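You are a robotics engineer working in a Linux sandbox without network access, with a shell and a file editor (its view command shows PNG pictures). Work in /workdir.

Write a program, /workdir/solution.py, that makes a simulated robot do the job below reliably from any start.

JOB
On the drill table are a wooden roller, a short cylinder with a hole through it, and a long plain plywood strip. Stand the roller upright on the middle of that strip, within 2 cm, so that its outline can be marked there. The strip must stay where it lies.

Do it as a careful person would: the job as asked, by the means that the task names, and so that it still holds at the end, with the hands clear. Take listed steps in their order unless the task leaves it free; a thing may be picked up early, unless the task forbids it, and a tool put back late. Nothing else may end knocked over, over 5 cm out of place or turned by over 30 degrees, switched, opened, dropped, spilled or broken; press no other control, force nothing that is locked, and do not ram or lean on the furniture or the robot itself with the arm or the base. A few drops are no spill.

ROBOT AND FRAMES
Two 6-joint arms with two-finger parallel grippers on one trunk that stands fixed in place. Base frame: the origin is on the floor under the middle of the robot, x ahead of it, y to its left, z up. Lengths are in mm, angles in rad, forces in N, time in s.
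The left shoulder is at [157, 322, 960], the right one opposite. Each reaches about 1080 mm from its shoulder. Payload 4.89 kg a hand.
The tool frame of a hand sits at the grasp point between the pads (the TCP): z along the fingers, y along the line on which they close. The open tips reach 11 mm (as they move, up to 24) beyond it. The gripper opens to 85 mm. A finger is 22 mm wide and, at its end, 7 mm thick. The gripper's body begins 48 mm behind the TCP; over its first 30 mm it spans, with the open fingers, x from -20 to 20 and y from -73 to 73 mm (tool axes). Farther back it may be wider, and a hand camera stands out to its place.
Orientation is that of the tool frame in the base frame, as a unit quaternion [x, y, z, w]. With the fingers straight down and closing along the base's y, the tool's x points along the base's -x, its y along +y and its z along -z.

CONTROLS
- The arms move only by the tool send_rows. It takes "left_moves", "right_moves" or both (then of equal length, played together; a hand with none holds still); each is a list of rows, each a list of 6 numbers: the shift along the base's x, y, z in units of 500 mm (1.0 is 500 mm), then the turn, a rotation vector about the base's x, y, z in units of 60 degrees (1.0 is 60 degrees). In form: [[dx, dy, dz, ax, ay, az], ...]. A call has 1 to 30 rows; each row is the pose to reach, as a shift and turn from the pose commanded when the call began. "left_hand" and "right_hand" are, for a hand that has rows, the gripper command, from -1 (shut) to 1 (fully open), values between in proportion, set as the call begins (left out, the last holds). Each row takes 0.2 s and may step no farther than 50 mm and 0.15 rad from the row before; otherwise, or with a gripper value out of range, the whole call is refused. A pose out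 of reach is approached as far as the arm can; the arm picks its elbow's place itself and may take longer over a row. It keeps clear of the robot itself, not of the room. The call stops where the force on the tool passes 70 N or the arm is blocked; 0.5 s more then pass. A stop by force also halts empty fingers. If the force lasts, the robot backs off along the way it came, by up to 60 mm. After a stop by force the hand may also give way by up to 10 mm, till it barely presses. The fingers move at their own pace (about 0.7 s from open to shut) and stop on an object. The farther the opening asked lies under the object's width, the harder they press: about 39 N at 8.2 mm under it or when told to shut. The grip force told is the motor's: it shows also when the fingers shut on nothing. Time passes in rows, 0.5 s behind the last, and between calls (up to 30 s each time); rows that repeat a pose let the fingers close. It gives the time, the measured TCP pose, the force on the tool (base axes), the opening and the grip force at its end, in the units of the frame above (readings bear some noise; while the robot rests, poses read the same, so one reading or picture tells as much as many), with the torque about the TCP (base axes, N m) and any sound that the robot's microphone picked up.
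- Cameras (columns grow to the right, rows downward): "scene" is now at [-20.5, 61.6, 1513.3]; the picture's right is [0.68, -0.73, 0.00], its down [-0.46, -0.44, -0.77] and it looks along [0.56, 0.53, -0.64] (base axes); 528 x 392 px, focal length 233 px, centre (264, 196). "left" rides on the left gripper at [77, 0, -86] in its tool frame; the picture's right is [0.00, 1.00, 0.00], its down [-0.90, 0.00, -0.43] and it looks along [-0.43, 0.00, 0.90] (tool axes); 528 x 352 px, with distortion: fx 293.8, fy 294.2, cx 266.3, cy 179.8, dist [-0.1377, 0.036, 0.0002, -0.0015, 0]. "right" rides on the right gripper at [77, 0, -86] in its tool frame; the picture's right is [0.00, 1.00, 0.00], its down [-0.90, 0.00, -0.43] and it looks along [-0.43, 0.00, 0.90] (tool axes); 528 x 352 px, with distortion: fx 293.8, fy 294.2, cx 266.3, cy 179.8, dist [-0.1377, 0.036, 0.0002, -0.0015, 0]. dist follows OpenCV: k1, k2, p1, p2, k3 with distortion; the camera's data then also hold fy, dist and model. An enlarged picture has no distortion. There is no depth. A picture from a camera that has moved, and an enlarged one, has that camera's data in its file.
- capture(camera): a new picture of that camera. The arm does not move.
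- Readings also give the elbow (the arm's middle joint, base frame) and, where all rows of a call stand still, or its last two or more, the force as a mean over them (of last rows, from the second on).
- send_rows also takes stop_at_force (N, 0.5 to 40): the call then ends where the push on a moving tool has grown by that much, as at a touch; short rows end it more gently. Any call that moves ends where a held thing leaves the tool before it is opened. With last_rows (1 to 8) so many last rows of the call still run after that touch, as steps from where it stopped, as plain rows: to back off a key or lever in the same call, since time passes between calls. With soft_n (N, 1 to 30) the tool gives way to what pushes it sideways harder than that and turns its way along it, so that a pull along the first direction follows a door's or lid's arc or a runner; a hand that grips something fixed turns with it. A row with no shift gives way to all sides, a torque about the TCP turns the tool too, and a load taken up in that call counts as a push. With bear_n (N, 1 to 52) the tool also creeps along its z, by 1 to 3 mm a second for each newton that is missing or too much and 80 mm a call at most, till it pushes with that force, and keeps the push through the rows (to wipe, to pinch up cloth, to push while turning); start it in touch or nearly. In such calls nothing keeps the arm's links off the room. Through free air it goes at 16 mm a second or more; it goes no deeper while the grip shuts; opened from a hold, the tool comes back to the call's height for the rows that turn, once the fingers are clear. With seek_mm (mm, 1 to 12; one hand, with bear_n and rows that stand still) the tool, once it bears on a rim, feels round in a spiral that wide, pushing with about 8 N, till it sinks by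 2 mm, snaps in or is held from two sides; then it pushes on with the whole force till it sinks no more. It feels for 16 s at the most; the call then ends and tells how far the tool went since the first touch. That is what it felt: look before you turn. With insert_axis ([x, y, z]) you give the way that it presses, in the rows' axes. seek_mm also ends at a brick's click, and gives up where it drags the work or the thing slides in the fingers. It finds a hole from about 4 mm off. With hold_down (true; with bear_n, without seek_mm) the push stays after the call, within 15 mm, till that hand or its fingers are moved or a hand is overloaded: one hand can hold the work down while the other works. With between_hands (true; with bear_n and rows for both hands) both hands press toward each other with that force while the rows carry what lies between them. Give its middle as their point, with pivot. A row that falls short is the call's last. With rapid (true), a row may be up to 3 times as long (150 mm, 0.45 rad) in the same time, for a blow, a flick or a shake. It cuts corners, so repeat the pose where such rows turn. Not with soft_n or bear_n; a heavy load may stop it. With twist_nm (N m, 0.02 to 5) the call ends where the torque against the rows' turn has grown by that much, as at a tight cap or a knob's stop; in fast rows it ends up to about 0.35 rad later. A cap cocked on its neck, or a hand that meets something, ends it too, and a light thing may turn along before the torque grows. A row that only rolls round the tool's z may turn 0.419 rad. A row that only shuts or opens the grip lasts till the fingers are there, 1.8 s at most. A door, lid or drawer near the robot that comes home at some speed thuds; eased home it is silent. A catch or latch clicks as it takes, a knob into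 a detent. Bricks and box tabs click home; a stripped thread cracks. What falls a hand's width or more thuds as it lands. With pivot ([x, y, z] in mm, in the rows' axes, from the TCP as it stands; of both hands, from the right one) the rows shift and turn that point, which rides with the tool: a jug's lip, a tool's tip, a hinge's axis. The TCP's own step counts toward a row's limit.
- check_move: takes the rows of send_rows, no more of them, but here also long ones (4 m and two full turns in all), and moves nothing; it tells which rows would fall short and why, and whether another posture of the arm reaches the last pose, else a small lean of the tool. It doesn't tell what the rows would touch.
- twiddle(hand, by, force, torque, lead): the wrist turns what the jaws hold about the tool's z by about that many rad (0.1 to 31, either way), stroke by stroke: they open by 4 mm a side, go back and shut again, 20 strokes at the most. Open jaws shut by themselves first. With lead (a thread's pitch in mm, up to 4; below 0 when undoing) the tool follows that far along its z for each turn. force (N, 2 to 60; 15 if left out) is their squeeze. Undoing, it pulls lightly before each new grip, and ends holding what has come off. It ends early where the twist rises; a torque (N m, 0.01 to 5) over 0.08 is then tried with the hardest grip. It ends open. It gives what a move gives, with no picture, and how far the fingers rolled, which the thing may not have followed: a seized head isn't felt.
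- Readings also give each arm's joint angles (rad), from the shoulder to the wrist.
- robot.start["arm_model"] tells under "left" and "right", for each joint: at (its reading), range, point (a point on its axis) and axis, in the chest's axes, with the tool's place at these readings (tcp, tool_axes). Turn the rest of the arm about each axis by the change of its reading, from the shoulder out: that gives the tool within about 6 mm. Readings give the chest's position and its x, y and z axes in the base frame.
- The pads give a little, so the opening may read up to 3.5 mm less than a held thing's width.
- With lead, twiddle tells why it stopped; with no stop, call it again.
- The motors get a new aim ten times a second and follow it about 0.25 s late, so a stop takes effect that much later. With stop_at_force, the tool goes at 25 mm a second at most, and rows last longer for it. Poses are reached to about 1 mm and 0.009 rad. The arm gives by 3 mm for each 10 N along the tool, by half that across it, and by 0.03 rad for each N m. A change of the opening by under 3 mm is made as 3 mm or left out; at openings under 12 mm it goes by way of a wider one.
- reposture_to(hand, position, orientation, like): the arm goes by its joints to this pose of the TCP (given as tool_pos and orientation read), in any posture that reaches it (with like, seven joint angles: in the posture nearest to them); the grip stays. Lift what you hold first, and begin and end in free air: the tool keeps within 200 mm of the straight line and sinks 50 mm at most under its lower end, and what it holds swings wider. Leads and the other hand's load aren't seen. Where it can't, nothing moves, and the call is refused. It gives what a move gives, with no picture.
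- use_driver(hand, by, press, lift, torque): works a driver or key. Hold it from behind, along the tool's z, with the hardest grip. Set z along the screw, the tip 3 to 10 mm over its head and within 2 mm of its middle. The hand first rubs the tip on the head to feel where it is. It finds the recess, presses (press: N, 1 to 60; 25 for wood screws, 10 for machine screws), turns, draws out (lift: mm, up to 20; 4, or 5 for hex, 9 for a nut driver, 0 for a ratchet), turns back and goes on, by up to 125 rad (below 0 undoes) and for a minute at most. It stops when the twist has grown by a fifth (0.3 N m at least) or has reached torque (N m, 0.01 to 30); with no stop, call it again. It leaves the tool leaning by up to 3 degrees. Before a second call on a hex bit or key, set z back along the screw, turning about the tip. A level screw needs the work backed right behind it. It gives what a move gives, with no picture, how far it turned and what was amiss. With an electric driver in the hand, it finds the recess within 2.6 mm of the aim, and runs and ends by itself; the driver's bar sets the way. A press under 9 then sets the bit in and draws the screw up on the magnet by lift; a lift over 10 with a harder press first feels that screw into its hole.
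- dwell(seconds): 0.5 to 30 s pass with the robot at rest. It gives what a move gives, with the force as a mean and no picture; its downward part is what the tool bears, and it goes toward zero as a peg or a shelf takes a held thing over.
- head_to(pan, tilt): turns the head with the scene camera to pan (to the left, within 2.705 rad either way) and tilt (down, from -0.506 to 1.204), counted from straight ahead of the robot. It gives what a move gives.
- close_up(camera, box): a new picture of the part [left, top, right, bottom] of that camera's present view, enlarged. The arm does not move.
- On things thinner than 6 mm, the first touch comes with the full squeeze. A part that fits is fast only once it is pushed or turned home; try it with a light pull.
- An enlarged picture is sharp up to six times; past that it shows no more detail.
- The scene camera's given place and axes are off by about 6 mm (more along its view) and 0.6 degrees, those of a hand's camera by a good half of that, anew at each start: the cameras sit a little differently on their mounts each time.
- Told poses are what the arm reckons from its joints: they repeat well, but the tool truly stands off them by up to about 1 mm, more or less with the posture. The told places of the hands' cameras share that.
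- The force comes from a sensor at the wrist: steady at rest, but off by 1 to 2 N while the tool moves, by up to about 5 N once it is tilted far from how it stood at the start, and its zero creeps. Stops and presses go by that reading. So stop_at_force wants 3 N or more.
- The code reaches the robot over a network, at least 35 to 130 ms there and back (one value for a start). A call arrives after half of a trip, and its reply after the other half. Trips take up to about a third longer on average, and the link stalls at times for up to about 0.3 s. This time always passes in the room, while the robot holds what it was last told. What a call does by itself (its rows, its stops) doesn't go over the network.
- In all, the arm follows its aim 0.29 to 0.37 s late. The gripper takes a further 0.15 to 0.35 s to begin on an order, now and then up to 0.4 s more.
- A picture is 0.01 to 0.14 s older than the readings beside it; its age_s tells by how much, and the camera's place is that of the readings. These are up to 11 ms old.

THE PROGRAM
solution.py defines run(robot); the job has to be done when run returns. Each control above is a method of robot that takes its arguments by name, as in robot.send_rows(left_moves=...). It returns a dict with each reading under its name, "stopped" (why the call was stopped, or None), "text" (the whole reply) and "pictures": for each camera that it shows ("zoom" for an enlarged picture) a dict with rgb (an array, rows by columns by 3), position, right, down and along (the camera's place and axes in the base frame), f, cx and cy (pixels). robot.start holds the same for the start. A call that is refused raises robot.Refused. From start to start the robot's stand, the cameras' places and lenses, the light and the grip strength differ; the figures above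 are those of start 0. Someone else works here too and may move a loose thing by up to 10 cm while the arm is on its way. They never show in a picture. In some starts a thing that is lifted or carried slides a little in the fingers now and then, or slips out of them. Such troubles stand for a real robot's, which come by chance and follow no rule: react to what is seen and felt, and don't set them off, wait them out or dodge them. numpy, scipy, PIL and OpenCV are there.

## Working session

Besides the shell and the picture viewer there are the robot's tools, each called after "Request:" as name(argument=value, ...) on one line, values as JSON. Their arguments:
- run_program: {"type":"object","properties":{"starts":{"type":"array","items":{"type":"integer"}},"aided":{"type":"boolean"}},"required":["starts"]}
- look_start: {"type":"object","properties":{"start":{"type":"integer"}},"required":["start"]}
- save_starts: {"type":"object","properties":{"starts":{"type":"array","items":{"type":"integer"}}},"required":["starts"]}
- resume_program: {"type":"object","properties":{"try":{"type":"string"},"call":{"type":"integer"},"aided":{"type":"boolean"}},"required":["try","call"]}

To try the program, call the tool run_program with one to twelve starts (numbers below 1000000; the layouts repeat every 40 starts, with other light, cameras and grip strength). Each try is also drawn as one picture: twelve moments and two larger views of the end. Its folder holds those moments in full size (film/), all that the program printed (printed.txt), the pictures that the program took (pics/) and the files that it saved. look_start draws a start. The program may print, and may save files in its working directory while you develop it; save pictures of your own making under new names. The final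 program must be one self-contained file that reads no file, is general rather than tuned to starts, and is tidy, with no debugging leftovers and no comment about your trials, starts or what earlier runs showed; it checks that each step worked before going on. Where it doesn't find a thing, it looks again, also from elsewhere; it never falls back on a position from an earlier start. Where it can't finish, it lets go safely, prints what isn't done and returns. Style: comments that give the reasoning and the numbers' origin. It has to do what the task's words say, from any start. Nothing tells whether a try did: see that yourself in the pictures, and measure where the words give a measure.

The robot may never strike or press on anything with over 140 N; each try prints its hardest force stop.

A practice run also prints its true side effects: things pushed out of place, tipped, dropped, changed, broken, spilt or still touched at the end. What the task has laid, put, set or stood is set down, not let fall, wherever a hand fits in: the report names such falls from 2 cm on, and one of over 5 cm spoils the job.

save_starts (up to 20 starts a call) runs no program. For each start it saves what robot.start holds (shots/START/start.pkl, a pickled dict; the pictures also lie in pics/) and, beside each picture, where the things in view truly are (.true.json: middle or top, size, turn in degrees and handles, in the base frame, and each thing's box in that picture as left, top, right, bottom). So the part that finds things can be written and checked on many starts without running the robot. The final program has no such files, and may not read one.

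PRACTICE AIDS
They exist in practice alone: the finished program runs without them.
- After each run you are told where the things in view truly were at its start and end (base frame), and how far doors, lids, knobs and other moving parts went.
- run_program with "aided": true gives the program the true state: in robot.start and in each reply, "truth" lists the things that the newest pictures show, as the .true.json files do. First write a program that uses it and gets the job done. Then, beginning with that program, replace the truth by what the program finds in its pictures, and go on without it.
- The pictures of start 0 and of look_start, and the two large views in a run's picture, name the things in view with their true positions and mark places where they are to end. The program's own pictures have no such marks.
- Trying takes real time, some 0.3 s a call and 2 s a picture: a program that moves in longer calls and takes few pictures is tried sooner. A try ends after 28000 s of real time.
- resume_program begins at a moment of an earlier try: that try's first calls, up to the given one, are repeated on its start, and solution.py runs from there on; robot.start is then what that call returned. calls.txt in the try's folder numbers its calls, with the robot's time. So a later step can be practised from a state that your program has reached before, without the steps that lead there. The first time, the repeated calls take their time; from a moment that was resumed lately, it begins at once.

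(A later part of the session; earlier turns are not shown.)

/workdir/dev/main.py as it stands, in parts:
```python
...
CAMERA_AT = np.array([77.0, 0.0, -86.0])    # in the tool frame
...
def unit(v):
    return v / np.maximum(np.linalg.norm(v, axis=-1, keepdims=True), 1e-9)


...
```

```bash
cd /workdir && wc -l dev/main.py && sed -n 1,420p dev/main.py
```

```text
861 dev/main.py
"""Stand the wooden roller upright on the middle of the plywood strip.

The head camera finds the roller; the nearer hand's camera then measures roller and strip by fitting their outlines.
The roller is taken from above, watched in the fingers on its way, set down by touch, and the result is measured
again. Whatever is found amiss (roller moved, slid, dropped or toppled) is put right from fresh pictures.
Lengths are in mm and angles in rad, in the base frame unless said otherwise.
"""
from collections import namedtuple

import cv2
import numpy as np
from scipy import ndimage
from scipy.spatial.transform import Rotation

# The workpieces' own sizes. They serve to recognise them; where they are is always measured.
ROLLER_R, ROLLER_H, BORE_R, BEVEL = 17.5, 60.0, 5.0, 0.8
STRIP_L, STRIP_W, STRIP_T = 533.0, 38.0, 15.0

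# The hand, from its data sheet.
CAMERA_AT = np.array([77.0, 0.0, -86.0])    # in the tool frame
CAMERA_PITCH = np.arcsin(0.43)              # between the camera's view and the fingers
OPENING = 85.0
PAD_MIDDLE = np.array([0.0, 0.0, 3.0])      # shut on the roller, the pads run from 16 mm behind the TCP to 22 beyond

GRIP_DEPTH = 26.0   # TCP under the roller's top: near its centre of mass, with the tips 10 mm over its foot
CLEARANCE = 15.0    # foot over the strip while carried: well over the measuring error, yet a fall stays under 50 mm
ATTEMPTS = 10       # a toppled roller can take three, so this leaves room for several mishaps
TOLERANCE = 12.0    # the job allows 20 mm; the rest is left for the error of the measurement
FRONT = 65.0        # from the strip's middle to an open place before it, where the roller has room to swing
SLANT = 0.5         # of the hand when it takes a lying roller: the most that keeps the camera 20 mm over the strip
SEEN = 0.46         # outline score from which the roller counts as seen: a true match gives about 0.6, clutter 0.3
UP = np.array([0.0, 0.0, 1.0])

Roller = namedtuple('Roller', 'centre axis')
Strip = namedtuple('Strip', 'middle heading')   # middle of its top face; heading across it, away from the robot


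class Hold(namedtuple('Hold', 'centre lean')):
    """The gripped roller in the tool frame. With a positive lean, its outer end points to the camera's side."""

    @property
    def axis(self):
        return np.stack([np.sin(self.lean), np.zeros_like(self.lean), np.cos(self.lean)], -1)


class GiveUp(Exception):
    """The job cannot be finished; the text says why."""


def unit(v):
    return v / np.maximum(np.linalg.norm(v, axis=-1, keepdims=True), 1e-9)


def level(angle):
    """Horizontal unit vector(s) at this angle from the base's x."""
    return np.stack([np.cos(angle), np.sin(angle), np.zeros_like(angle)], -1)


def bearing(v):
    return np.arctan2(v[1], v[0])


def wrap(angle, period):
    return (angle + period / 2) % period - period / 2


def attitude(heading, tilt=0.0, roll=0.0):
    """Fingers down with the camera looking along heading, then swung forward by tilt and rolled about their axis."""
    return Rotation.from_euler('ZYZ', [heading, np.pi - tilt, roll])


def climb(score, start, spread, rounds=8, tries=120):
    """Maximise a vectorised score near start, by sampling a cloud that shrinks onto the best samples."""
    rng = np.random.default_rng(0)
    best, shape = np.asarray(start, float), np.diag(np.asarray(spread, float))
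    for _ in range(rounds):
        cloud = np.vstack([best, best + rng.standard_normal((tries, len(best))) @ shape])
        values = score(cloud)
        elite = cloud[np.argsort(-values)[:tries // 8]]
        cover = 0.6 * (elite - best).T @ (elite - best) / len(elite) + 0.2 * shape.T @ shape
        best, shape = elite[0], np.linalg.cholesky(cover + 1e-12 * np.eye(len(best))).T
    return best, values.max()


def peaks(grid, values, scale, count):
    """The best rows of grid, each at least 1 away from the better ones when divided by scale."""
    values = values.copy()
    for _ in range(count):
        row = grid[values.argmax()]
        values[np.linalg.norm((grid - row) / scale, axis=1) < 1] = -np.inf
        yield row


# ---------------------------------------------------------------- pictures

class View:
    """A picture with its camera. Colours are kept as logarithms, in which exposure and cast are mere offsets."""

    def __init__(self, picture, tcp=None, turn=None):
        self.tcp, self.turn = tcp, turn
        self.told = self.pos = np.asarray(picture['position'], float)
        self.axes = np.array([picture['right'], picture['down'], picture['along']], float)
        self.focal = np.array([picture['f'], picture.get('fy', picture['f'])], float)
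        self.centre = np.array([picture['cx'], picture['cy']], float) - 0.5
        self.dist = np.zeros(5) if picture.get('dist') is None else np.asarray(picture['dist'], float)
        # Adding 20 keeps the grain of dark parts from growing into edges.
        red, green, blue = np.log(np.asarray(picture['rgb'], np.float32) + 20).transpose(2, 0, 1)
        self.light = (red + green + blue) / 3
        self.tones = np.dstack([self.light, 0.7 * (red - blue), 1.5 * (red - green)])
        self.size = np.array(self.light.shape[::-1])
        self._edges = {}

    def remount(self, shift):
        """Move a hand's camera from its told place by a shift in the tool frame."""
        self.pos = self.told + self.turn.apply(shift)

    def project(self, points):
        p = (points - self.pos) @ self.axes.T
        x, y = (p[..., i] / np.maximum(p[..., 2], 1.0) for i in (0, 1))
        k1, k2, p1, p2, k3 = self.dist
        r2 = np.minimum(x * x + y * y, 2.0)     # beyond the picture's corners the lens polynomial means nothing
        gain = 1 + r2 * (k1 + r2 * (k2 + r2 * k3))
        return np.stack([x * gain + 2 * p1 * x * y + p2 * (r2 + 2 * x * x),
                         y * gain + 2 * p2 * x * y + p1 * (r2 + 2 * y * y)], -1) * self.focal + self.centre

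    def rays(self, pixels):
        flat = (np.reshape(pixels, (-1, 1, 2)).astype(float) - self.centre) / self.focal
        xy = cv2.undistortPoints(flat, np.eye(3), self.dist).reshape(-1, 2)
        return unit(np.c_[xy, np.ones(len(xy))] @ self.axes)

    def on_plane(self, pixels, z):
        rays = self.rays(pixels)
        return self.pos + rays * ((z - self.pos[2]) / np.minimum(rays[:, 2], -0.05))[:, None]

    def inside(self, pixels):
        return np.all((pixels >= 1) & (pixels <= self.size - 2), axis=-1)

    @staticmethod
    def sample(image, pixels):
        """Values at an (n, m, 2) array of pixels; 0 outside the picture."""
        return cv2.remap(image, pixels.astype(np.float32), None, cv2.INTER_LINEAR, borderValue=0)

    def edges(self, blur):
        """Edge normals as doubled-angle vectors. Their length levels off at 1, so that wood on wood counts too."""
        if blur not in self._edges:
            smooth = cv2.GaussianBlur(self.tones, (0, 0), blur)
            gx, gy = (cv2.Sobel(smooth, cv2.CV_32F, *order, scale=1 / 8) for order in ((1, 0), (0, 1)))
            xx, yy, xy = (gx * gx).sum(2), (gy * gy).sum(2), (gx * gy).sum(2)
            power = xx + yy + 1e-12
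            strength = np.sqrt(power) / (np.sqrt(power) + 0.02 / blur)      # half at a step of about 5 %
            strength *= np.sqrt(power / cv2.dilate(power, np.ones((3, 3), np.uint8)))   # peak on the edge's crest
            self._edges[blur] = np.dstack([xx - yy, 2 * xy]) * (strength / power)[..., None]
        return self._edges[blur]

    def step_up(self, points, towards):
        """How much brighter it is just beyond the points than just before them, squashed to -1..1."""
        beyond, before = self.project(points + towards), self.project(points - towards)
        rise = self.sample(self.light, beyond) - self.sample(self.light, before)
        return np.tanh(rise / 0.15) * (self.inside(beyond) & self.inside(before))


def mount_error(view):
    """(shift, score): where a hand's camera truly sits, from its told place, in the tool frame.

    The told place is off by several mm, as much as the pads can spare. But the open fingers' edges are known
    (22 mm wide, 7 mm thick, tips 11 mm beyond the TCP), so their shift in the picture shows the error. This
    wants something bright behind the dark fingers; the score is then over 0.5, otherwise about 0.25.
    """
    y = OPENING / 2
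    outline = np.array([[[11, y + 7, 3], [11, y + 7, 10]], [[11, y + 6, 11], [11, y + 1, 11]], [[9, y, 11], [-5, y, 11]],
                        [[-11, y, 5], [-11, y, -8]], [[-11, y, -8], [-11, y, -22]]])
    lines = np.array([np.linspace(a, b, 6) for a, b in np.vstack([outline, outline[:, ::-1] * [1, -1, 1]])])
    grey = cv2.GaussianBlur(np.exp(view.light), (0, 0), 1.0)
    origin = view.tcp + view.pos - view.told

    def score(shifts):
        pixels = view.project(origin + (lines - shifts[:, None, None]) @ view.turn.as_matrix().T)
        mid = ((pixels[:, :, 1:] + pixels[:, :, :-1]) / 2).reshape(len(shifts), -1, 2)
        outward = unit(np.diff(pixels, axis=2)).reshape(len(shifts), -1, 2)[..., ::-1] * [-1.5, 1.5]
        return np.tanh((view.sample(grey, mid + outward) - view.sample(grey, mid - outward)) / 100).mean(1)

    grid = np.mgrid[-12:12.1:1.5, -10:10.1:1, -15:15.1:1.5].reshape(3, -1).T
    return climb(score, grid[score(grid).argmax()], [1, 1, 1])


# ---------------------------------------------------------------- the roller

def half_height(axis):
    """From the roller's centre down to its lowest part, when its axis points this way."""
    return ROLLER_H / 2 * abs(axis[2]) + ROLLER_R * np.linalg.norm(axis[:2])


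def outline_score(view, centres, axes, blur):
    """How well the picture shows the roller at each of these poses: about 0 for not at all, 1 at the most."""
    centres, axes = np.broadcast_arrays(np.atleast_2d(centres), np.atleast_2d(axes))
    if len(centres) > 2000:
        return np.concatenate([outline_score(view, centres[i:i + 2000], axes[i:i + 2000], blur)
                               for i in range(0, len(centres), 2000)])
    # A frame on the roller: a points to the end nearer the camera, e1 across the barrel toward the camera.
    sight = view.pos - centres
    a = axes * np.where((sight * axes).sum(1) < 0, -1, 1)[:, None]
    along = (sight * a).sum(1)
    aside = sight - a * along[:, None]
    e1 = unit(aside + 1e-6)
    e2 = np.cross(a, e1)
    graze = np.arccos(ROLLER_R / np.maximum(np.linalg.norm(aside, axis=1), ROLLER_R))[:, None]
    face_on = np.clip((along - ROLLER_H / 2) / np.linalg.norm(sight, axis=1) / 0.25, 0, 1)[:, None]

    def curve(radius, angle, height):
        angle, height = np.broadcast_arrays(angle, height)
        return view.project(centres[:, None] + a[:, None] * height[..., None] + radius * (
            e1[:, None] * np.cos(angle)[..., None] + e2[:, None] * np.sin(angle)[..., None]))

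    rim, end = ROLLER_R - BEVEL, np.full_like(graze, ROLLER_H / 2)
    front, back = graze * np.linspace(-1, 1, 13), graze + (2 * np.pi - 2 * graze) * np.linspace(0, 1, 15)
    length = np.linspace(-1, 1, 9) * end
    # Both rims, the two sides and the bore, which is the most telling part and counts double.
    parts = [(curve(rim, front, end), 1), (curve(rim, back, end), face_on), (curve(rim, front, -end), 1),
             (curve(ROLLER_R, graze, length), 1), (curve(ROLLER_R, -graze, length), 1),
             (curve(BORE_R, np.linspace(0, 2 * np.pi, 13), end), 2 * face_on)]
    mid = np.concatenate([(c[:, 1:] + c[:, :-1]) / 2 for c, _ in parts], 1)
    step = np.concatenate([np.diff(c, axis=1) for c, _ in parts], 1)
    weight = np.linalg.norm(step, axis=2) * np.concatenate([np.ones(c[:, 1:].shape[:2]) * w for c, w in parts], 1)
    tx, ty = unit(step).transpose(2, 0, 1)
    normals = view.sample(view.edges(blur), mid)
    match = normals[..., 0] * (ty * ty - tx * tx) - normals[..., 1] * 2 * tx * ty
    # The barrel is smooth, so an edge that runs across it speaks against the pose.
    barrel = [view.sample(view.tones, curve(ROLLER_R, graze * k, 0.7 * length)) for k in (-0.4, 0, 0.4)]
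    uneven = np.mean([np.linalg.norm(np.diff(b, axis=1), axis=2).max(1) for b in barrel], 0)
    return (match * weight).sum(1) / (weight.sum(1) + 1e-9) - 0.6 * np.clip(uneven - 0.1, 0, 0.3)


def dark_spots(view, radii, count):
    """Pixels of spots with about these radii that are darker than all round them, as the bore is."""
    depths = []
    for radius in radii:
        smooth = cv2.GaussianBlur(view.light, (0, 0), max(0.6, 0.35 * radius))
        reach = max(2, round(2.1 * radius))     # midway between bore and rim
        ring = cv2.circle(np.zeros((2 * reach + 1,) * 2, np.uint8), (reach, reach), reach, 1)
        depths.append(cv2.erode(smooth, ring) - smooth)
    depth = np.max(depths, 0)
    rows, cols = np.nonzero((depth == ndimage.maximum_filter(depth, 7)) & (depth > 0.12))
    return np.c_[cols, rows][np.argsort(-depth[rows, cols])[:count]]


def standing_roller(view, near, far, plausible):
    """(score, centre) of the likeliest upright roller near..far from the camera. Its size gives the range."""
    spots = dark_spots(view, view.focal[0] * BORE_R / np.geomspace(near, far, 4), 80)
    found = [(0.0, None)]
    if len(spots):
        ranges = np.exp(np.arange(np.log(near), np.log(far), 0.03))
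        centres = view.pos + view.rays(spots)[:, None] * ranges[:, None] - UP * ROLLER_H / 2
        scores = np.where(plausible(centres), outline_score(view, centres.reshape(-1, 3), UP, 1.5).reshape(len(spots), -1), 0)
        for i in np.argsort(-scores.max(1))[:4]:
            if scores[i].max() > 0.1:
                centre = centres[i, scores[i].argmax()]
                ray = centre - view.pos
                # Steps of a pixel across the line of sight and of 3 % along it.
                frame = np.vstack([np.cross(ray, view.axes[:2]) / view.focal[0], 0.03 * ray])
                shift, score = climb(lambda s: outline_score(view, centre + s @ frame, UP, 1.0), np.zeros(3), np.ones(3))
                found.append((score, centre + shift @ frame))
    return max(found, key=lambda f: f[0])


def fit_roller(views, roller):
    """(score, Roller): a rough pose of a lying or leaning roller, refined in all five freedoms."""
    frame = np.linalg.svd(roller.axis[None])[2][1:]

    def score(p, blur):
        axes = unit(roller.axis + p[:, 3:] @ frame)
        return np.mean([outline_score(view, roller.centre + p[:, :3], axes, blur) for view in views], 0)

    pose, _ = climb(lambda p: score(p, 2.0), np.zeros(5), [3, 3, 5, 0.12, 0.12], rounds=6)
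    pose, value = climb(lambda p: score(p, 1.0), pose, [1, 1, 2, 0.04, 0.04])
    return value, Roller(roller.centre + pose[:3], unit(roller.axis + pose[3:] @ frame))


def lying_roller(views, around, table_z):
    """(score, Roller) of the likeliest lying roller: searched in the last view, then confirmed in them all."""
    view = views[-1]
    pixels = np.mgrid[10:view.size[0] - 10:4, 10:view.size[1] - 10:4].reshape(2, -1).T
    # It may lie on the table or on the boards and the strip, which rise up to 35 mm over it.
    heights = table_z + ROLLER_R + np.arange(-3, 42, 3.0)
    spots = view.on_plane(pixels, heights.mean())
    spots = spots[np.linalg.norm((spots - around)[:, :2], axis=1) < 300]
    if not len(spots):
        return 0.0, None
    yaws = np.arange(12) * np.pi / 12
    scores = np.array([outline_score(view, spots, level(yaw), 2.0) for yaw in yaws])
    found = []
    for row in peaks(np.c_[spots, yaws[scores.argmax(0)]], scores.max(0), [14, 14, 14, np.inf], 12):
        centres = view.pos + np.outer((heights - view.pos[2]) / (row[2] - view.pos[2]), row[:3] - view.pos)
        best = np.sum([outline_score(v, centres, level(row[3]), 2.0) for v in views], 0).argmax()
        found.append(fit_roller(views, Roller(centres[best], level(row[3]))))
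    return max(found, key=lambda f: f[0])


def still_there(view, roller):
    """Whether the picture shows the roller within 6 mm of this pose, even if the fingers hide part of it."""
    centre, score = climb(lambda c: outline_score(view, c, roller.axis, 1.5), roller.centre, [2, 2, 2])
    return score > 0.7 * SEEN and np.linalg.norm((centre - roller.centre)[:2]) < 6


def roller_in_hand(view, before):
    """(score, Hold). Between flat pads the roller can only slide along them and lean about the closing line.

    From one side its range is unsure, and the pads' shadows can pass for its outline. So the pose it had before
    is preferred, and next those whose axis still runs through the gripped spot, as after sliding lengthwise or
    pivoting. Each preference is worth 0.1 at the most, far less than an outline that no longer fits loses.
    Where an end faces the camera, the picture hardly tells the lean, and the one from before is kept.
    """
    spot = before.centre + before.axis * (before.axis @ (PAD_MIDDLE - before.centre))
    end_on = abs(before.axis @ unit(before.centre - CAMERA_AT)) > 0.9

    def score(p, blur):
        centres, axes = p[:, :3], Hold(None, p[:, 3]).axis
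        spine = centres[:, None] + axes[:, None] * np.linspace(-0.5, 0.5, 13)[:, None] * ROLLER_H
        on_pads = (np.abs(spine - PAD_MIDDLE) < [13, 5, 23]).all(2).any(1)
        astray = np.linalg.norm(np.cross(spot - centres, axes), axis=1)
        change = np.linalg.norm(centres - before.centre, axis=1) + ROLLER_H / 2 * np.abs(p[:, 3] - before.lean)
        fit = outline_score(view, view.tcp + view.turn.apply(centres), view.turn.apply(axes), blur)
        return fit - np.clip([0.012 * (astray - 2), 0.02 * (change - 1.5)], 0, 0.1).sum(0) - ~on_pads

    leans = [before.lean] if end_on else np.arange(-1.5, 1.65, 0.1)
    grid = np.stack(np.meshgrid(np.arange(-30, 31, 2.0), 0.0, np.arange(-15, 56, 2.5), leans), -1).reshape(-1, 4)
    starts = [np.r_[before.centre, before.lean], *peaks(grid, score(grid, 2.5), [8, 8, 8, 0.25], 5)]
    fits = [climb(lambda p: score(p, 1.5), start, [1.5, 0.7, 1.5, 0.0 if end_on else 0.05]) for start in starts]
    pose, value = max(fits, key=lambda f: f[1])
    return value, Hold(pose[:3], wrap(pose[3], np.pi))


# ---------------------------------------------------------------- the strip

def long_directions(view, around):
    """The three commonest directions of long level edges near a point."""
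    lines = cv2.createLineSegmentDetector().detect(np.clip((view.light - 3) * 95, 0, 255).astype(np.uint8))[0]
    if lines is None:
        return []
    ends = view.on_plane(lines, around[2]).reshape(-1, 2, 3)
    step = ends[:, 1] - ends[:, 0]
    angle, length = bearing(step.T), np.linalg.norm(step, axis=1)
    weight = np.minimum(length, 300) ** 2 * (length > 60) * (np.linalg.norm(ends.mean(1) - around, axis=1) < 400)
    off = wrap(angle[None] - angle[:, None], np.pi)
    found = []
    while weight.any() and len(found) < 3:
        votes = (np.abs(off) < 0.02) * weight
        i = votes.sum(1).argmax()
        found.append(angle[i] + votes[i] @ off[i] / votes[i].sum())
        weight = weight * (np.abs(off[i]) > 0.05)
    return found


def search_strip(views, around, table_z):
    """The rough Strip, or None: a long bright band of its width, at the height where all views agree on it.

    Its top is lit from above and so brighter than its own front face and than what lies behind it.
    """
    width = 20      # grid steps across the strip
    u, v = np.arange(-550, 551, 10.0), np.arange(-250, 300, STRIP_W / width)
    best, strip = 0.5, None
    for angle in long_directions(views[-1], np.r_[around[:2], table_z]):
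        heading = bearing(level(angle + np.pi / 2) * np.sign(level(angle + np.pi / 2) @ views[-1].axes[2]))
        across, along = level(heading), level(heading - np.pi / 2)
        for z in table_z + np.arange(0, 70, 3):
            grid = np.r_[around[:2], z] + v[:, None, None] * across + u[:, None] * along
            rise = np.mean([view.step_up(grid, 2 * across) for view in views], 0)
            band = ndimage.uniform_filter1d(np.minimum(rise[:-width], -rise[width:]), int(STRIP_L / 10), 1, mode='constant')
            i, j = np.unravel_index(band.argmax(), band.shape)
            if band[i, j] > best:
                best, strip = band[i, j], Strip(grid[i + width // 2, j], heading)
    return strip


def measure_strip(views, strip):
    """(Strip, whole): its long edges fitted, its middle from both ends; whole tells that both ends were seen."""
    def sides(p):
        across, along = level(strip.heading + p[:, 2:]), level(strip.heading + p[:, 2:] - np.pi / 2)
        spine = (strip.middle + across * p[:, :1, None] + UP * p[:, 1:2, None]
                 + along * np.linspace(-0.42, 0.42, 40)[:, None] * STRIP_L)
        return np.mean([side * view.step_up(spine - side * across * STRIP_W / 2, 1.2 * across).mean(1)
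                        for view in views for side in (1, -1)], 0)

    (shift, rise, turn), score = climb(sides, np.zeros(3), [3, 3, 0.005], rounds=10)
    middle, heading = strip.middle + level(strip.heading) * shift + UP * rise, strip.heading + turn
    across, along = level(heading), level(heading - np.pi / 2)
    # An end is where the front edge stops and a step to darker runs across the top. That holds for a free end
    # as for one that butts on a block. Only the front half of the top is used, as things may overhang the back.
    u = np.arange(-0.8 * STRIP_L, 0.8 * STRIP_L)
    front = (middle - across * STRIP_W / 2 + u[:, None] * along)[None]
    top = front + np.arange(3, 16, 3)[:, None, None] * across
    edge = np.mean([view.step_up(front, 2.5 * across)[0] for view in views], 0)
    cut = np.mean([view.step_up(top, 3 * along).mean(0) for view in views], 0)
    run = np.cumsum(np.clip(edge, 0, 0.6) - 0.25) / 25
    gain = (cut - run)[:, None] + (run - cut)[None] - np.abs(u[None] - u[:, None] - STRIP_L) / 40
    i, j = np.unravel_index(gain.argmax(), gain.shape)
    whole = score > 0.6 and min(cut[i], -cut[j]) > 0.3 and abs(u[j] - u[i] - STRIP_L) < 16
    return Strip(middle + along * (u[i] + u[j]) / 2, heading), whole


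def strip_offset(view, strip):
    """How far across the strip's front edge is from where it was measured, seen from close by; 0 if it is hidden."""
    across, along = level(strip.heading), level(strip.heading - np.pi / 2)
    shifts = np.arange(-8, 8.1, 0.5)
    front = strip.middle + (shifts[:, None, None] - STRIP_W / 2) * across + np.arange(-110, 111, 5.0)[:, None] * along
    rise = view.step_up(front, 0.8 * across).mean(1)
    return shifts[rise.argmax()] if rise.max() > 0.3 else 0.0


# ---------------------------------------------------------------- the hand

class Hand:
    """One arm. Its attitude is steered by (heading, tilt, roll), so that a half turn has a definite way round."""

    def __init__(self, robot, name):
        self.robot, self.name, self.state = robot, name, robot.start
        self.base = np.add(robot.start['chest position'], robot.start['arm_model'][name]['point'][0])
        self.aim = np.array([bearing(self.turn.apply([-1, 0, 0])), 0.0, 0.0])
        self.mount, self.mount_score = np.zeros(3), 0.4
        self.resting = False        # whether the last move lowered the hand's load onto something
```

```bash
cd /workdir && cat build.py dev/wrap.py dev/faults.py tr.sh; ls runs
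```

```text
import sys,pickle,ast
src=open('dev/main.py').read()+open('dev/wrap.py').read()
if len(sys.argv)>1:
    cases={}
    for s,c in eval(sys.argv[1]).items():
        d=pickle.load(open(f'shots/{s}/start.pkl','rb'))
        cases[int(abs(d['left_tool_pos'][0]*10+d['right_tool_pos'][1]*10))]=c
    src+=open('dev/faults.py').read().replace('__CASES__',repr(cases))
ast.parse(src); open('solution.py','w').write(src)


# ======== practice-only wrapper: logs truth and pictures
import pickle as _pk, sys as _sys, time as _time
_run = run
class _Spy:
    def __init__(s, robot):
        s.r, s.start, s.Refused = robot, robot.start, robot.Refused
        s.T, s.log, s.last, s.tr = {}, [], robot.start, open('trace.txt', 'w')
        s.hand = 'left'
        s.note(robot.start, 'start')
    def where(s):
        f, names = _sys._getframe(), []
        while f:
            if f.f_code.co_filename.endswith('solution.py') and f.f_code.co_name not in ('where', 'call', 'run', 'do', '<module>', 'go', 'look', '<lambda>', '<listcomp>'): names.append(f.f_code.co_name)
            f = f.f_back
        return '/'.join(names[::-1])
    def note(s, r, tag):
        for t in r.get('truth', []): s.T[t['name']] = t
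        for k, p in r['pictures'].items():
            s.log.append(dict(tag=tag, cam=k, pic=p, truth={n: s.T[n] for n in ('wooden roller', 'plywood strip') if n in s.T}, read={a: b for a, b in s.last.items() if a not in ('pictures', 'truth', 'text', 'arm_model')}))
    def say(s, *a): print(*a, file=s.tr, flush=True)
    def __getattr__(s, name):
        def call(**kw):
            tag = s.where()
            if name == 'send_rows':
                s.hand = 'left' if 'left_moves' in kw else 'right'
                _fault(s, tag, kw)
            r = getattr(s.r, name)(**kw)
            if name == 'send_rows': s.last = r
            s.note(r, tag)
            if name == 'send_rows':
                h = s.hand; t = s.T.get('wooden roller', {})
                ins = Rotation.from_quat(r[h + '_orientation']).inv().apply(np.subtract(t.get('centre', [0, 0, 0]), r[h + '_tool_pos'])).round()
                s.say(tag, r['time'], (r['stopped'] or '')[:110], np.round(r[h + '_tool_pos']), 'w', r[h + '_width'], 'F', r[h + '_wrist_force'], '| ro', t.get('centre'), t.get('tilt'), 'in', ins if np.abs(ins).max() < 70 else '')
            return r
        return call
def _fault(s, tag, kw): pass
def _traced(name, spy):
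    f = globals()[name]
    def g(*a, **k):
        r = f(*a, **k)
        with np.printoptions(precision=2, suppress=True, legacy='1.25'):
            import re
            spy.say('    ', name, re.sub(r'(\.\d\d)\d+', r'\1', re.sub(r'array|\s+', '', repr(r))))
        return r
    globals()[name] = g
def run(robot):
    spy = _Spy(robot)
    _h = Job.hover
    def hover(j, *a):
        global fit_roller
        f = fit_roller; _traced('fit_roller', spy)
        try: return _h(j, *a)
        finally: fit_roller = f
    Job.hover = hover
    for n in ('mount_error', 'standing_roller', 'lying_roller', 'still_there', 'roller_in_hand', 'measure_strip', 'strip_offset'): _traced(n, spy)
    try: _run(spy)
    finally: _pk.dump(spy.log, open('log2.pkl', 'wb'))

# ======== practice-only: faults of my own making, to exercise the recovery
_CASES = __CASES__
def _case(spy): return _CASES.get(int(abs(spy.start['left_tool_pos'][0] * 10 + spy.start['right_tool_pos'][1] * 10)), ('none',))
_carry = Job.carry
def _misplace(job, hold):
    Job.carry = _carry
    spy, hand = job.robot, job.hand
    case = _case(spy)
    spy.say('CASE', *case)
    if case[0] != 'put': return _carry(job, hold)
    _, u, v, yaw, tilt = case
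    h = job.strip.heading
    foot = job.strip.middle + u * level(h - np.pi / 2) + v * level(h)
    hand.go(hand.tcp + UP * 55, step=25)
    hold = job.check_hold(hold)[0]
    if not hold: return
    job.bring(hold, np.r_[foot[:2], 880], np.array([h + np.radians(yaw), tilt, 0]), step=20)
    hand.go(hand.tcp - UP * 70, step=2.5, touch=4); hand.resting = True
    spy.say('CASE END')
Job.carry = _misplace
_count = [0]
def _fault(s, tag, kw):
    case = _case(s)
    if not tag.startswith('_misplace/carry/bring') or case[0] not in ('slip', 'sink', 'drop'): return
    _count[0] += 1
    if _count[0] != case[1]: return
    key, rows = s.hand + '_moves', np.array(kw[s.hand + '_moves'])
    s.say('CASE FAULT')
    if case[0] == 'sink':       # lower the hand so that the foot catches on an edge
        # let the roller down on the table, take it higher up and lift again: as after a long slide
        z = lambda d, **o: s.r.send_rows(**{key: [[0, 0, d / 500 * k / 8, 0, 0, 0] for k in range(1, 9)]}, **o)
        z(-46); s.r.send_rows(**{key: [[0.] * 6], s.hand + '_hand': 0.1}); z(case[2])
        s.r.send_rows(**{key: [[0.] * 6], s.hand + '_hand': -1}); z(46 - case[2])
        return
    n = max(1, min(len(rows) - 1, int(len(rows) * case[2])))
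    s.r.send_rows(**{key: rows[:n].tolist()})
    if case[0] == 'drop':       # fingers open while the move goes on
        kw[s.hand + '_hand'] = 0.1
    else:
        s.r.send_rows(**{key: [[0.] * 6], s.hand + '_hand': -0.08})
        kw[s.hand + '_hand'] = -1
    kw[key] = (rows[n:] - rows[n - 1]).tolist()
#!/bin/bash
# compact trace: tr.sh runs/xxx [from-pattern]
sed -n "/${2:-pick_standing}/,\$p" $1/trace.txt | grep -v -e measure_strip -e mount_error -e 'stereo' -e draw_back -e strip_offset -e rise_to | sed -e 's/stopped in row \([0-9]*\) ([a-z]* hand): the force on the tool changed by as much as was asked[^[]*/TOUCH\1 /' -e 's/\.0\([],]\)/\1/g' -e 's/\.\([] ]\)/\1/g' -e 's/  */ /g' -e 's/roller_in_hand/rih/' -e 's/standing_roller/sr/' -e 's/Hold(centre=//' -e 's/Roller(centre=//' -e 's/ F \[[^]]*\]//' -e 's/pick_standing/ps/' -e 's/pick_lying/pl/' | cut -c1-170
002_start0
002_start1
003_start0
003_start1
003_start2
003_start3
003_start4
003_start5
004_start10
004_start11
004_start12
004_start13
004_start3
004_start4
004_start6
004_start7
004_start8
004_start9
005_start14
005_start15
005_start16
005_start17
006_start20
006_start21
006_start22
006_start23
006_start24
006_start25
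006_start26
006_start27
006_start28
006_start29
006_start30
006_start31
007_start0
007_start16
007_start2
007_start3
008_start0
008_start1
008_start2
008_start4
008_start5
008_start6
008_start7
008_start8
```

```bash
cd /workdir && sed -n 420,861p dev/main.py
```

```text
    def reading(self, what):
        return self.state[f'{self.name}_{what}']

    @property
    def tcp(self):
        return np.array(self.reading('tool_pos'), float)

    @property
    def turn(self):
        return Rotation.from_quat(self.reading('orientation'))

    @property
    def holding(self):
        return self.reading('finger_force') > 5 and self.reading('width') > ROLLER_R

    def calls(self, tcp, aim, step):
        """The rows of a straight move by step mm a row, split into calls."""
        start, slack = self.tcp, (self.turn * attitude(*self.aim).inv()).as_rotvec()
        swing = np.abs(aim - self.aim).sum() + np.linalg.norm(slack)
        share = np.linspace(0, 1, 2 + int(max(np.linalg.norm(tcp - start) / step, swing / 0.12)))
        places = start + np.outer(share, tcp - start)
        turns = [Rotation.from_rotvec(slack * (1 - s)) * attitude(*(self.aim + s * (aim - self.aim))) for s in share]
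        for first in range(0, len(share) - 1, 25):      # 25 rows of 0.12 rad stay under half a turn
            rows = [[*((places[i] - places[first]) / 500), *((turns[i] * turns[first].inv()).as_rotvec() * 3 / np.pi)]
                    for i in range(first + 1, min(first + 26, len(share)))]
            yield {self.name + '_moves': np.array(rows).tolist()}

    def go(self, tcp, aim=None, step=35.0, touch=None):
        """Move straight, by step mm a row (0.2 s). With touch (N), stop at that push. True if it got there."""
        aim = self.aim if aim is None else np.r_[aim, 0, 0][:3]
        calls = list(self.calls(tcp, aim, step))
        self.aim, self.resting = aim, False
        for rows in calls:
            self.state = self.robot.send_rows(**rows, **({'stop_at_force': touch} if touch else {}))
            if self.state['stopped']:
                return False
        return np.linalg.norm(self.tcp - tcp) < 5 and (self.turn * attitude(*aim).inv()).magnitude() < 0.05

    def half_roll(self):
        """+pi or -pi: the roll that brings the camera over the top, by the way that the last joint has room for."""
        arm = self.robot.start['arm_model'][self.name]
        rolled = np.dot(arm['axis'][-1], arm['tool_axes'][2]) * self.reading('joint angles')[-1]
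        return self.aim[2] or -np.copysign(np.pi, rolled)

    def rise_to(self, z):
        if self.tcp[2] < z - 3:
            self.go(np.r_[self.tcp[:2], z], step=20)

    def grip(self, opening):
        """Set the opening (0 shuts with full force) and wait till the fingers are there or press on something."""
        for _ in range(3):
            self.state = self.robot.send_rows(**{self.name + '_moves': [[0.0] * 6],
                                                 self.name + '_hand': 2 * opening / OPENING - 1})
            if abs(self.reading('width') - opening) < 3 or (opening == 0 and self.reading('finger_force') > 15):
                return

    def look(self):
        view = View(self.robot.capture(camera=self.name)['pictures'][self.name], self.tcp, self.turn)
        view.remount(self.mount)
        return view

    def look_at(self, point, heading, pitch, distance):
        """A picture of point from that distance, looking along heading and pitch up from straight down."""
        aim = (heading, pitch - CAMERA_PITCH)
        camera = point - distance * (level(heading) * np.sin(pitch) - UP * np.cos(pitch))
        self.go(camera - attitude(*aim).apply(CAMERA_AT), aim)
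        return self.look()

    def calibrate(self, view):
        """Keep the best measurement so far of the camera's mount. The fingers must be fully open."""
        shift, score = mount_error(view)
        if score > self.mount_score:
            self.mount, self.mount_score = shift, score
        view.remount(self.mount)

    def draw_back(self):
        """Pull the hand in toward its shoulder, through room that its own forearm already takes up."""
        out = (self.tcp - self.base) * [1, 1, 0]
        if np.linalg.norm(out) > 440:
            self.go(self.tcp - out + 420 * unit(out))


# ---------------------------------------------------------------- the job

class Job:
    def __init__(self, robot):
        self.robot = robot
        self.hands = [Hand(robot, name) for name in ('left', 'right')]
        self.hand = self.table_z = self.strip = None
        self.last_seen = None       # the roller's centre
        self.strip_views = []

    def do(self):
        """Do the job; returns how far from the strip's middle the roller is then seen to stand."""
        self.last_seen = self.spot_roller()
        self.hand, idle = sorted(self.hands, key=lambda hand: np.linalg.norm(hand.base - self.last_seen))
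        idle.draw_back()
        self.hand.grip(OPENING)
        self.first_survey()
        roller = self.survey()
        for _ in range(ATTEMPTS):
            if self.miss(roller) < TOLERANCE:
                break
            hold = self.pick_standing(roller) if roller.axis[2] == 1 else self.pick_lying(roller)
            if hold:
                self.carry(hold)
            self.let_go()
            roller = self.survey()
        if self.miss(roller) >= TOLERANCE:
            raise GiveUp('it would not stay there')
        return self.miss(roller)

    def miss(self, roller):
        """How far from the strip's middle the roller stands on it; infinite if it does not stand on the strip."""
        # Range is the least sure part of a measurement, so the roller is taken along its line of sight to the
        # height at which it would stand. One that stands lower then comes out well beside the strip.
        view, height = self.strip_views[-1], self.strip.middle[2] + ROLLER_H / 2
        off = (view.on_plane(view.project(roller.centre), height)[0] - self.strip.middle) * [1, 1, 0]
        on_strip = abs(off @ level(self.strip.heading)) < STRIP_W / 4 and abs(roller.centre[2] - height) < STRIP_T
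        return np.linalg.norm(off) if on_strip and roller.axis[2] == 1 else np.inf

    def before_strip(self, distance):
        """The point this far from the strip's middle toward the robot."""
        return self.strip.middle - distance * level(self.strip.heading)

    # ---- looking

    def spot_roller(self):
        """The roller's centre to within some 20 mm, from the head camera."""
        def in_reach(points):
            return (np.abs(points[..., 2] - self.hands[0].base[2]) < 500) & np.any(
                [np.linalg.norm(points - hand.base, axis=-1) < 1080 for hand in self.hands], 0)

        def zoom(pixel, times):
            corner = np.clip(pixel - wide.size / times / 2, 0, wide.size * (1 - 1 / times))
            box = np.r_[corner, corner + wide.size / times].astype(int).tolist()
            return View(self.robot.close_up(camera='scene', box=box)['pictures']['zoom'])

        # At full width the roller is about 8 px across, so the view is gone through in overlapping threefold
        # enlargements, from the middle out. If that fails the hands may hide it, or the head looks elsewhere.
        tiles = sorted(((i, j) for i in (-1, 0, 1) for j in (-1, 0, 1)), key=lambda t: abs(t[0]) + abs(t[1]))
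        wide = View(self.robot.start['pictures']['scene'])
        pan, tilt = self.robot.start['head pan, tilt']
        for head in (None, (pan, tilt), (0.0, 0.7), (0.9, 0.7), (-0.9, 0.7)):
            if head:
                for hand in self.hands:
                    hand.draw_back()
                self.robot.head_to(pan=head[0], tilt=head[1])
                wide = View(self.robot.capture(camera='scene')['pictures']['scene'])
            for tile in tiles:
                score, centre = standing_roller(zoom(wide.size * (0.5 + 0.27 * np.array(tile)), 3), 550, 1700, in_reach)
                if score > 0.8 * SEEN:
                    distance = np.linalg.norm(centre - wide.pos)
                    score, centre = standing_roller(zoom(wide.project(centre), 6), 0.8 * distance, 1.2 * distance, in_reach)
                    if score > SEEN:
                        return centre
        raise GiveUp('the roller is not to be seen')

    def see_standing(self, view):
        """The centre of the upright roller in a hand's picture, or None."""
        def plausible(points):
            near = np.linalg.norm(points - self.last_seen, axis=-1) < 350
            if self.table_z is None:
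                return near
            return near & (np.abs(points[..., 2] - ROLLER_H / 2 - self.table_z - 20) < 40)

        distance = np.linalg.norm(self.last_seen + UP * ROLLER_H / 2 - view.pos)
        score, centre = standing_roller(view, 0.6 * distance, 1.6 * distance, plausible)
        if score < SEEN:
            return None
        self.last_seen = centre
        return centre

    def stereo(self, point, heading):
        """A flat and a steep picture of point, far enough off to show the whole strip clear of the fingers.

        The 170 mm between them give heights to about 2 mm. The hand stays 250 mm up and on the robot's side of
        the point, away from the drill.
        """
        return [self.hand.look_at(point, heading, 0.9, 470), self.hand.look_at(point, heading, 0.52, 430)]

    def first_survey(self):
        """Find the table's height under the roller, and roughly the strip."""
        heading = bearing(self.last_seen - self.hand.base * [1, 0.5, 1])
        for aside in (0.0, 0.35, -0.35):
            views = self.stereo(self.last_seen + 90 * level(heading), heading + aside)
            centres = [c for c in map(self.see_standing, views) if c is not None]
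            if centres:
                self.table_z = np.mean(centres, 0)[2] - ROLLER_H / 2
                strip = search_strip(views, self.last_seen, self.table_z)
                if strip:
                    self.strip = measure_strip(views, strip)[0]
                    return
        raise GiveUp('the %s is not to be seen from the hand' % ('roller' if self.table_z is None else 'strip'))

    def survey(self):
        """Measure the strip afresh, from square in front of it, and return the Roller."""
        for aside in (0.0, 0.25, -0.25):
            views = self.stereo(self.strip.middle, self.strip.heading + aside)
            strip = search_strip(views, self.strip.middle, self.table_z)
            if strip:
                self.strip, whole = measure_strip(views, strip)
                if whole:
                    self.strip_views = views
                    return self.find_roller(views)
        raise GiveUp('the ends of the strip are not to be seen')

    def find_roller(self, views):
        """The roller, standing or lying, in these views or else in others taken nearer and to either side."""
        across, along = level(self.strip.heading), level(self.strip.heading - np.pi / 2)
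        for aside in (0, 100, -100, None):
            for view in views[::-1]:
                centre = self.see_standing(view)
                if centre is not None:
                    return Roller(self.refine_standing(views, centre), UP)
            score, roller = lying_roller(views, self.last_seen, self.table_z)
            if score > SEEN:
                self.last_seen = roller.centre
                return roller
            if aside is not None:
                point = self.strip.middle + aside * along - 100 * across
                views = [self.hand.look_at(point, self.strip.heading, pitch, 330) for pitch in (0.85, 0.5)]
        raise GiveUp('the roller is no longer to be seen on the table')

    @staticmethod
    def refine_standing(views, centre):
        """Two views give a better range than the roller's size in one, unless it was moved between them."""
        better, score = climb(lambda c: np.mean([outline_score(view, c, UP, 1.0) for view in views], 0), centre, [2, 2, 3])
        return better if score > SEEN else centre

    def check_hold(self, before):
        """(Hold, view) of the roller as it now sits in the fingers; the Hold is None if they have lost it."""
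        view = self.hand.look()
        if not self.hand.holding:
            return None, view
        score, hold = roller_in_hand(view, before)
        if score < 0.7 * SEEN:      # the fingers feel it, though the picture is too poor to show any change
            hold = before
        self.last_seen = view.tcp + view.turn.apply(hold.centre)
        return hold, view

    def calibrate(self, view):
        """Measure the camera's mount in this picture and correct the strip's place for it."""
        self.hand.calibrate(view)
        for earlier in self.strip_views:
            earlier.remount(self.hand.mount)
        strip, whole = measure_strip(self.strip_views, self.strip)
        if whole:
            self.strip = strip

    # ---- handling

    def pick_standing(self, roller):
        """Take the upright roller from above; returns the Hold, or None.

        The fingers close along the strip, so they stay clear of the edges of the boards and the fence. As the
        roller may be moved at any time, it is measured again from 80 and from 25 mm over its top, and once more
        between the open fingers.
        """
        hand, centre = self.hand, roller.centre
        for _ in range(5):
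            for height in (80, 25):
                expected = centre
                hand.go(centre + UP * (ROLLER_H / 2 + height), (self.strip.heading,), step=25)
                view = hand.look()
                self.calibrate(view)
                centre = self.see_standing(view)
                if centre is None:
                    return None
                if np.linalg.norm((centre - expected)[:2]) > 12:
                    break
            else:
                arrived = hand.go(centre + UP * (ROLLER_H / 2 - GRIP_DEPTH), step=4, touch=6)
                if arrived and still_there(hand.look(), Roller(centre, UP)):
                    return self.close_on(Roller(centre, UP))
            hand.rise_to(centre[2] + ROLLER_H / 2 + 80)
        return None

    def hover(self, roller, aim):
        """Bring the open hand over the lying roller in two steps; returns the Roller as seen from there, or None."""
        for height in (90, 55):
            self.hand.go(roller.centre + UP * height, aim, step=25)
            view = self.hand.look()
            self.calibrate(view)
            score, roller = fit_roller([view], roller)
            if score < 0.85 * SEEN:
                return None
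        self.last_seen = roller.centre
        return roller

    def pick_lying(self, roller):
        """Take the lying roller across its barrel; returns the Hold, or None.

        It needs a quarter turn, but with level fingers the wrist would hit the table's edge. So the hand takes it
        at a slant and is left with 60 degrees to swing. The hand may lean only toward the robot, give or take
        0.8 rad, as the drill stands to one side; a roller that points otherwise is first laid straight.
        """
        hand = self.hand
        askew = wrap(bearing(roller.axis) - self.strip.heading, np.pi)
        if abs(askew) > 0.8:
            return self.lay_straight(roller)
        roller = self.hover(roller, (self.strip.heading + askew, SLANT))
        if not roller:
            return None
        # With 8 mm to spare a side the fingers fit in beside most edges. Their tips are to end 5 mm over the
        # table, and 10 mm toward the roller's future top, so that the hand clears the strip later on.
        heading = hand.aim[0] + wrap(bearing(roller.axis) - hand.aim[0], np.pi)
        tcp = roller.centre + UP * 11.5 - level(heading) * 10
        hand.grip(2 * ROLLER_R + 16)
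        hand.go(tcp + UP * 35, (heading, SLANT), step=12)
        if not hand.go(tcp, step=2, touch=5):
            if hand.tcp[2] > tcp[2] + 4:
                self.let_go()
                return self.lay_straight(roller)
            hand.go(hand.tcp + UP * 3)
        return self.close_on(roller) if still_there(hand.look(), roller) else None

    def lay_straight(self, roller):
        """Take the lying roller by its end faces and lay it in the open, pointing at the strip."""
        hand, heading = self.hand, self.strip.heading
        askew = wrap(bearing(roller.axis) + np.pi / 2 - heading, np.pi)
        roller = self.hover(roller, (heading + askew,))
        # Shut on its length, the tips reach 17 mm beyond the TCP: they stay over an edge as high as its axis.
        if roller and hand.go(roller.centre + UP * 20, step=3, touch=5):
            hand.grip(0)
            if hand.holding:
                hand.rise_to(self.strip.middle[2] + CLEARANCE + ROLLER_R + 20)
                self.lay_down((heading + np.copysign(np.pi / 2, askew),))

    def close_on(self, roller):
        """Shut the fingers on the roller; returns the Hold, or None if they do not hold something of its width."""
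        hand = self.hand
        hand.grip(0)
        if not hand.holding or abs(hand.reading('width') - 2 * ROLLER_R) > 6:
            return None
        centre, axis = hand.turn.inv().apply([roller.centre - hand.tcp, roller.axis])
        return Hold(centre * [1, 0, 1], wrap(np.arctan2(axis[0], axis[2]), np.pi))

    def upright_aim(self, hold):
        """The attitude of the hand in which the held roller is upright, or None if the hand has no room for it.

        The hand always leans toward the robot: by up to 0.7 rad with the camera below, or by up to 1.15 rad with
        it rolled over the top. A lean of 0.15 rad may remain, as the roller rights itself from up to 0.5 rad.
        """
        if -0.15 < hold.lean < 0.85:
            return self.strip.heading, np.clip(hold.lean, 0, 0.7), 0.0
        if -1.3 < hold.lean < 0:
            return self.strip.heading, min(-hold.lean, 1.15), self.hand.half_roll()
        return None

    def bring(self, hold, point, aim, step=12, touch=None):
        """Move the held roller till its centre is over the point and its lowest part at the point's height."""
        turn = attitude(*aim)
        centre = point + UP * half_height(turn.apply(hold.axis))
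        self.hand.go(centre - turn.apply(hold.centre), aim, step, touch)

    def carry(self, hold):
        """Lift the roller, turn it upright, bring it over the strip's middle and set it down.

        It may slide in the fingers at any time. So it goes in short legs that end at a touch, is looked at after
        each, and is raised again if it has sunk.
        """
        hand, goal, front = self.hand, self.strip.middle, self.before_strip(FRONT)
        origin, taken, height = self.last_seen, hold, goal[2] + CLEARANCE
        stood = abs(taken.lean) < 0.15
        self.bring(hold, np.r_[origin[:2], height], hand.aim)
        hold, view = self.check_hold(hold)
        if hold and stood and hold.centre[2] - taken.centre[2] > 14:
            # It has slid toward the pads' end. Better put it back and take it anew than carry it so.
            return self.set_down(hold, origin - UP * ROLLER_H / 2)
        route = [] if stood and np.linalg.norm((origin - goal)[:2]) < FRONT else [(origin + front) / 2, front]
        for _ in range(10):
            if not hold:
                return
            aim, touch = self.upright_aim(hold), 5
            if self.last_seen[2] - half_height(hand.turn.apply(hold.axis)) < height - CLEARANCE / 3:
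                point, aim, touch = self.last_seen, hand.aim, None
            elif route:
                point, aim = route.pop(0), (self.strip.heading, hand.aim[1])
            elif not aim:
                break
            elif np.abs(aim - hand.aim).max() > 0.15:
                point, touch = self.last_seen, 15       # tilting alone shifts the force reading by up to 5 N
            elif np.linalg.norm((self.last_seen - goal)[:2]) > 6:
                point = goal
            else:
                return self.set_down(hold, goal + level(self.strip.heading) * strip_offset(view, self.strip))
            self.bring(hold, np.r_[point[:2], height], aim, touch=touch)
            hold, view = self.check_hold(hold)
        self.lay_down()

    def set_down(self, hold, foot):
        """Lower the held roller, upright, onto this point till it is felt to stand and seen to stand there."""
        hand = self.hand
        for last in (False, False, True):
            aim = self.upright_aim(hold)
            if not aim:
                return self.lay_down()
            self.bring(hold, np.r_[foot[:2], max(self.last_seen[2] - ROLLER_H / 2, foot[2] + 6)], aim, step=8)
            self.lower()
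            landed = self.check_hold(hold)[0]
            if not landed or last:
                return
            if abs(landed.lean - hold.lean) < 0.15 and np.linalg.norm((self.last_seen - foot)[:2]) < 6:
                return
            hand.go(hand.tcp + UP * 10, step=8)
            hold = self.check_hold(landed)[0]
            if not hold:
                return

    def lay_down(self, aim=None):
        """Lower the roller, however it is held, onto the open place in front of the strip, to be taken anew."""
        hand = self.hand
        hand.go(np.r_[self.before_strip(FRONT)[:2], hand.tcp[2]], aim, step=12, touch=5)
        self.lower()

    def lower(self):
        """Down till a touch, at most till the shut tips are at the table's height.

        At 6 mm/s the arm's lag of a third of a second adds only some 6 N.
        """
        self.hand.go(np.r_[self.hand.tcp[:2], self.table_z + 20], step=1.2, touch=4)
        self.hand.resting = True

    def let_go(self):
        """Open the fingers, once whatever they hold rests on something, and rise clear of a roller on the strip."""
        hand = self.hand
        if hand.holding and not hand.resting:
            self.lower()
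        hand.grip(OPENING)
        hand.rise_to(self.strip.middle[2] + ROLLER_H + 65)


def run(robot):
    job = Job(robot)
    try:
        print('Done: the roller stands upright on the strip, %.0f mm from its middle.' % job.do())
    except (GiveUp, robot.Refused) as why:
        print('Not done: the roller does not stand on the middle of the strip, as %s.' % why)
        if job.strip:
            job.let_go()
```

```bash
cd /workdir && python3 - <<'E'
s=open('dev/main.py').read()
s=s.replace("""    end_on = abs(before.axis @ unit(before.centre - CAMERA_AT)) > 0.9
""","""    end_on = before.lean < -0.5     # the camera sees the pads from a lean of -0.73
""")
open('dev/main.py','w').write(s)
E
python3 build.py "{9:('sink',2,37),10:('sink',2,33),11:('put',20,-150,88,0.7),12:('put',30,-90,0,0.7),13:('put',-10,-45,-70,0.7),14:('put',-20,0,-88,0.7)}" && echo ok
```

```text
ok
```

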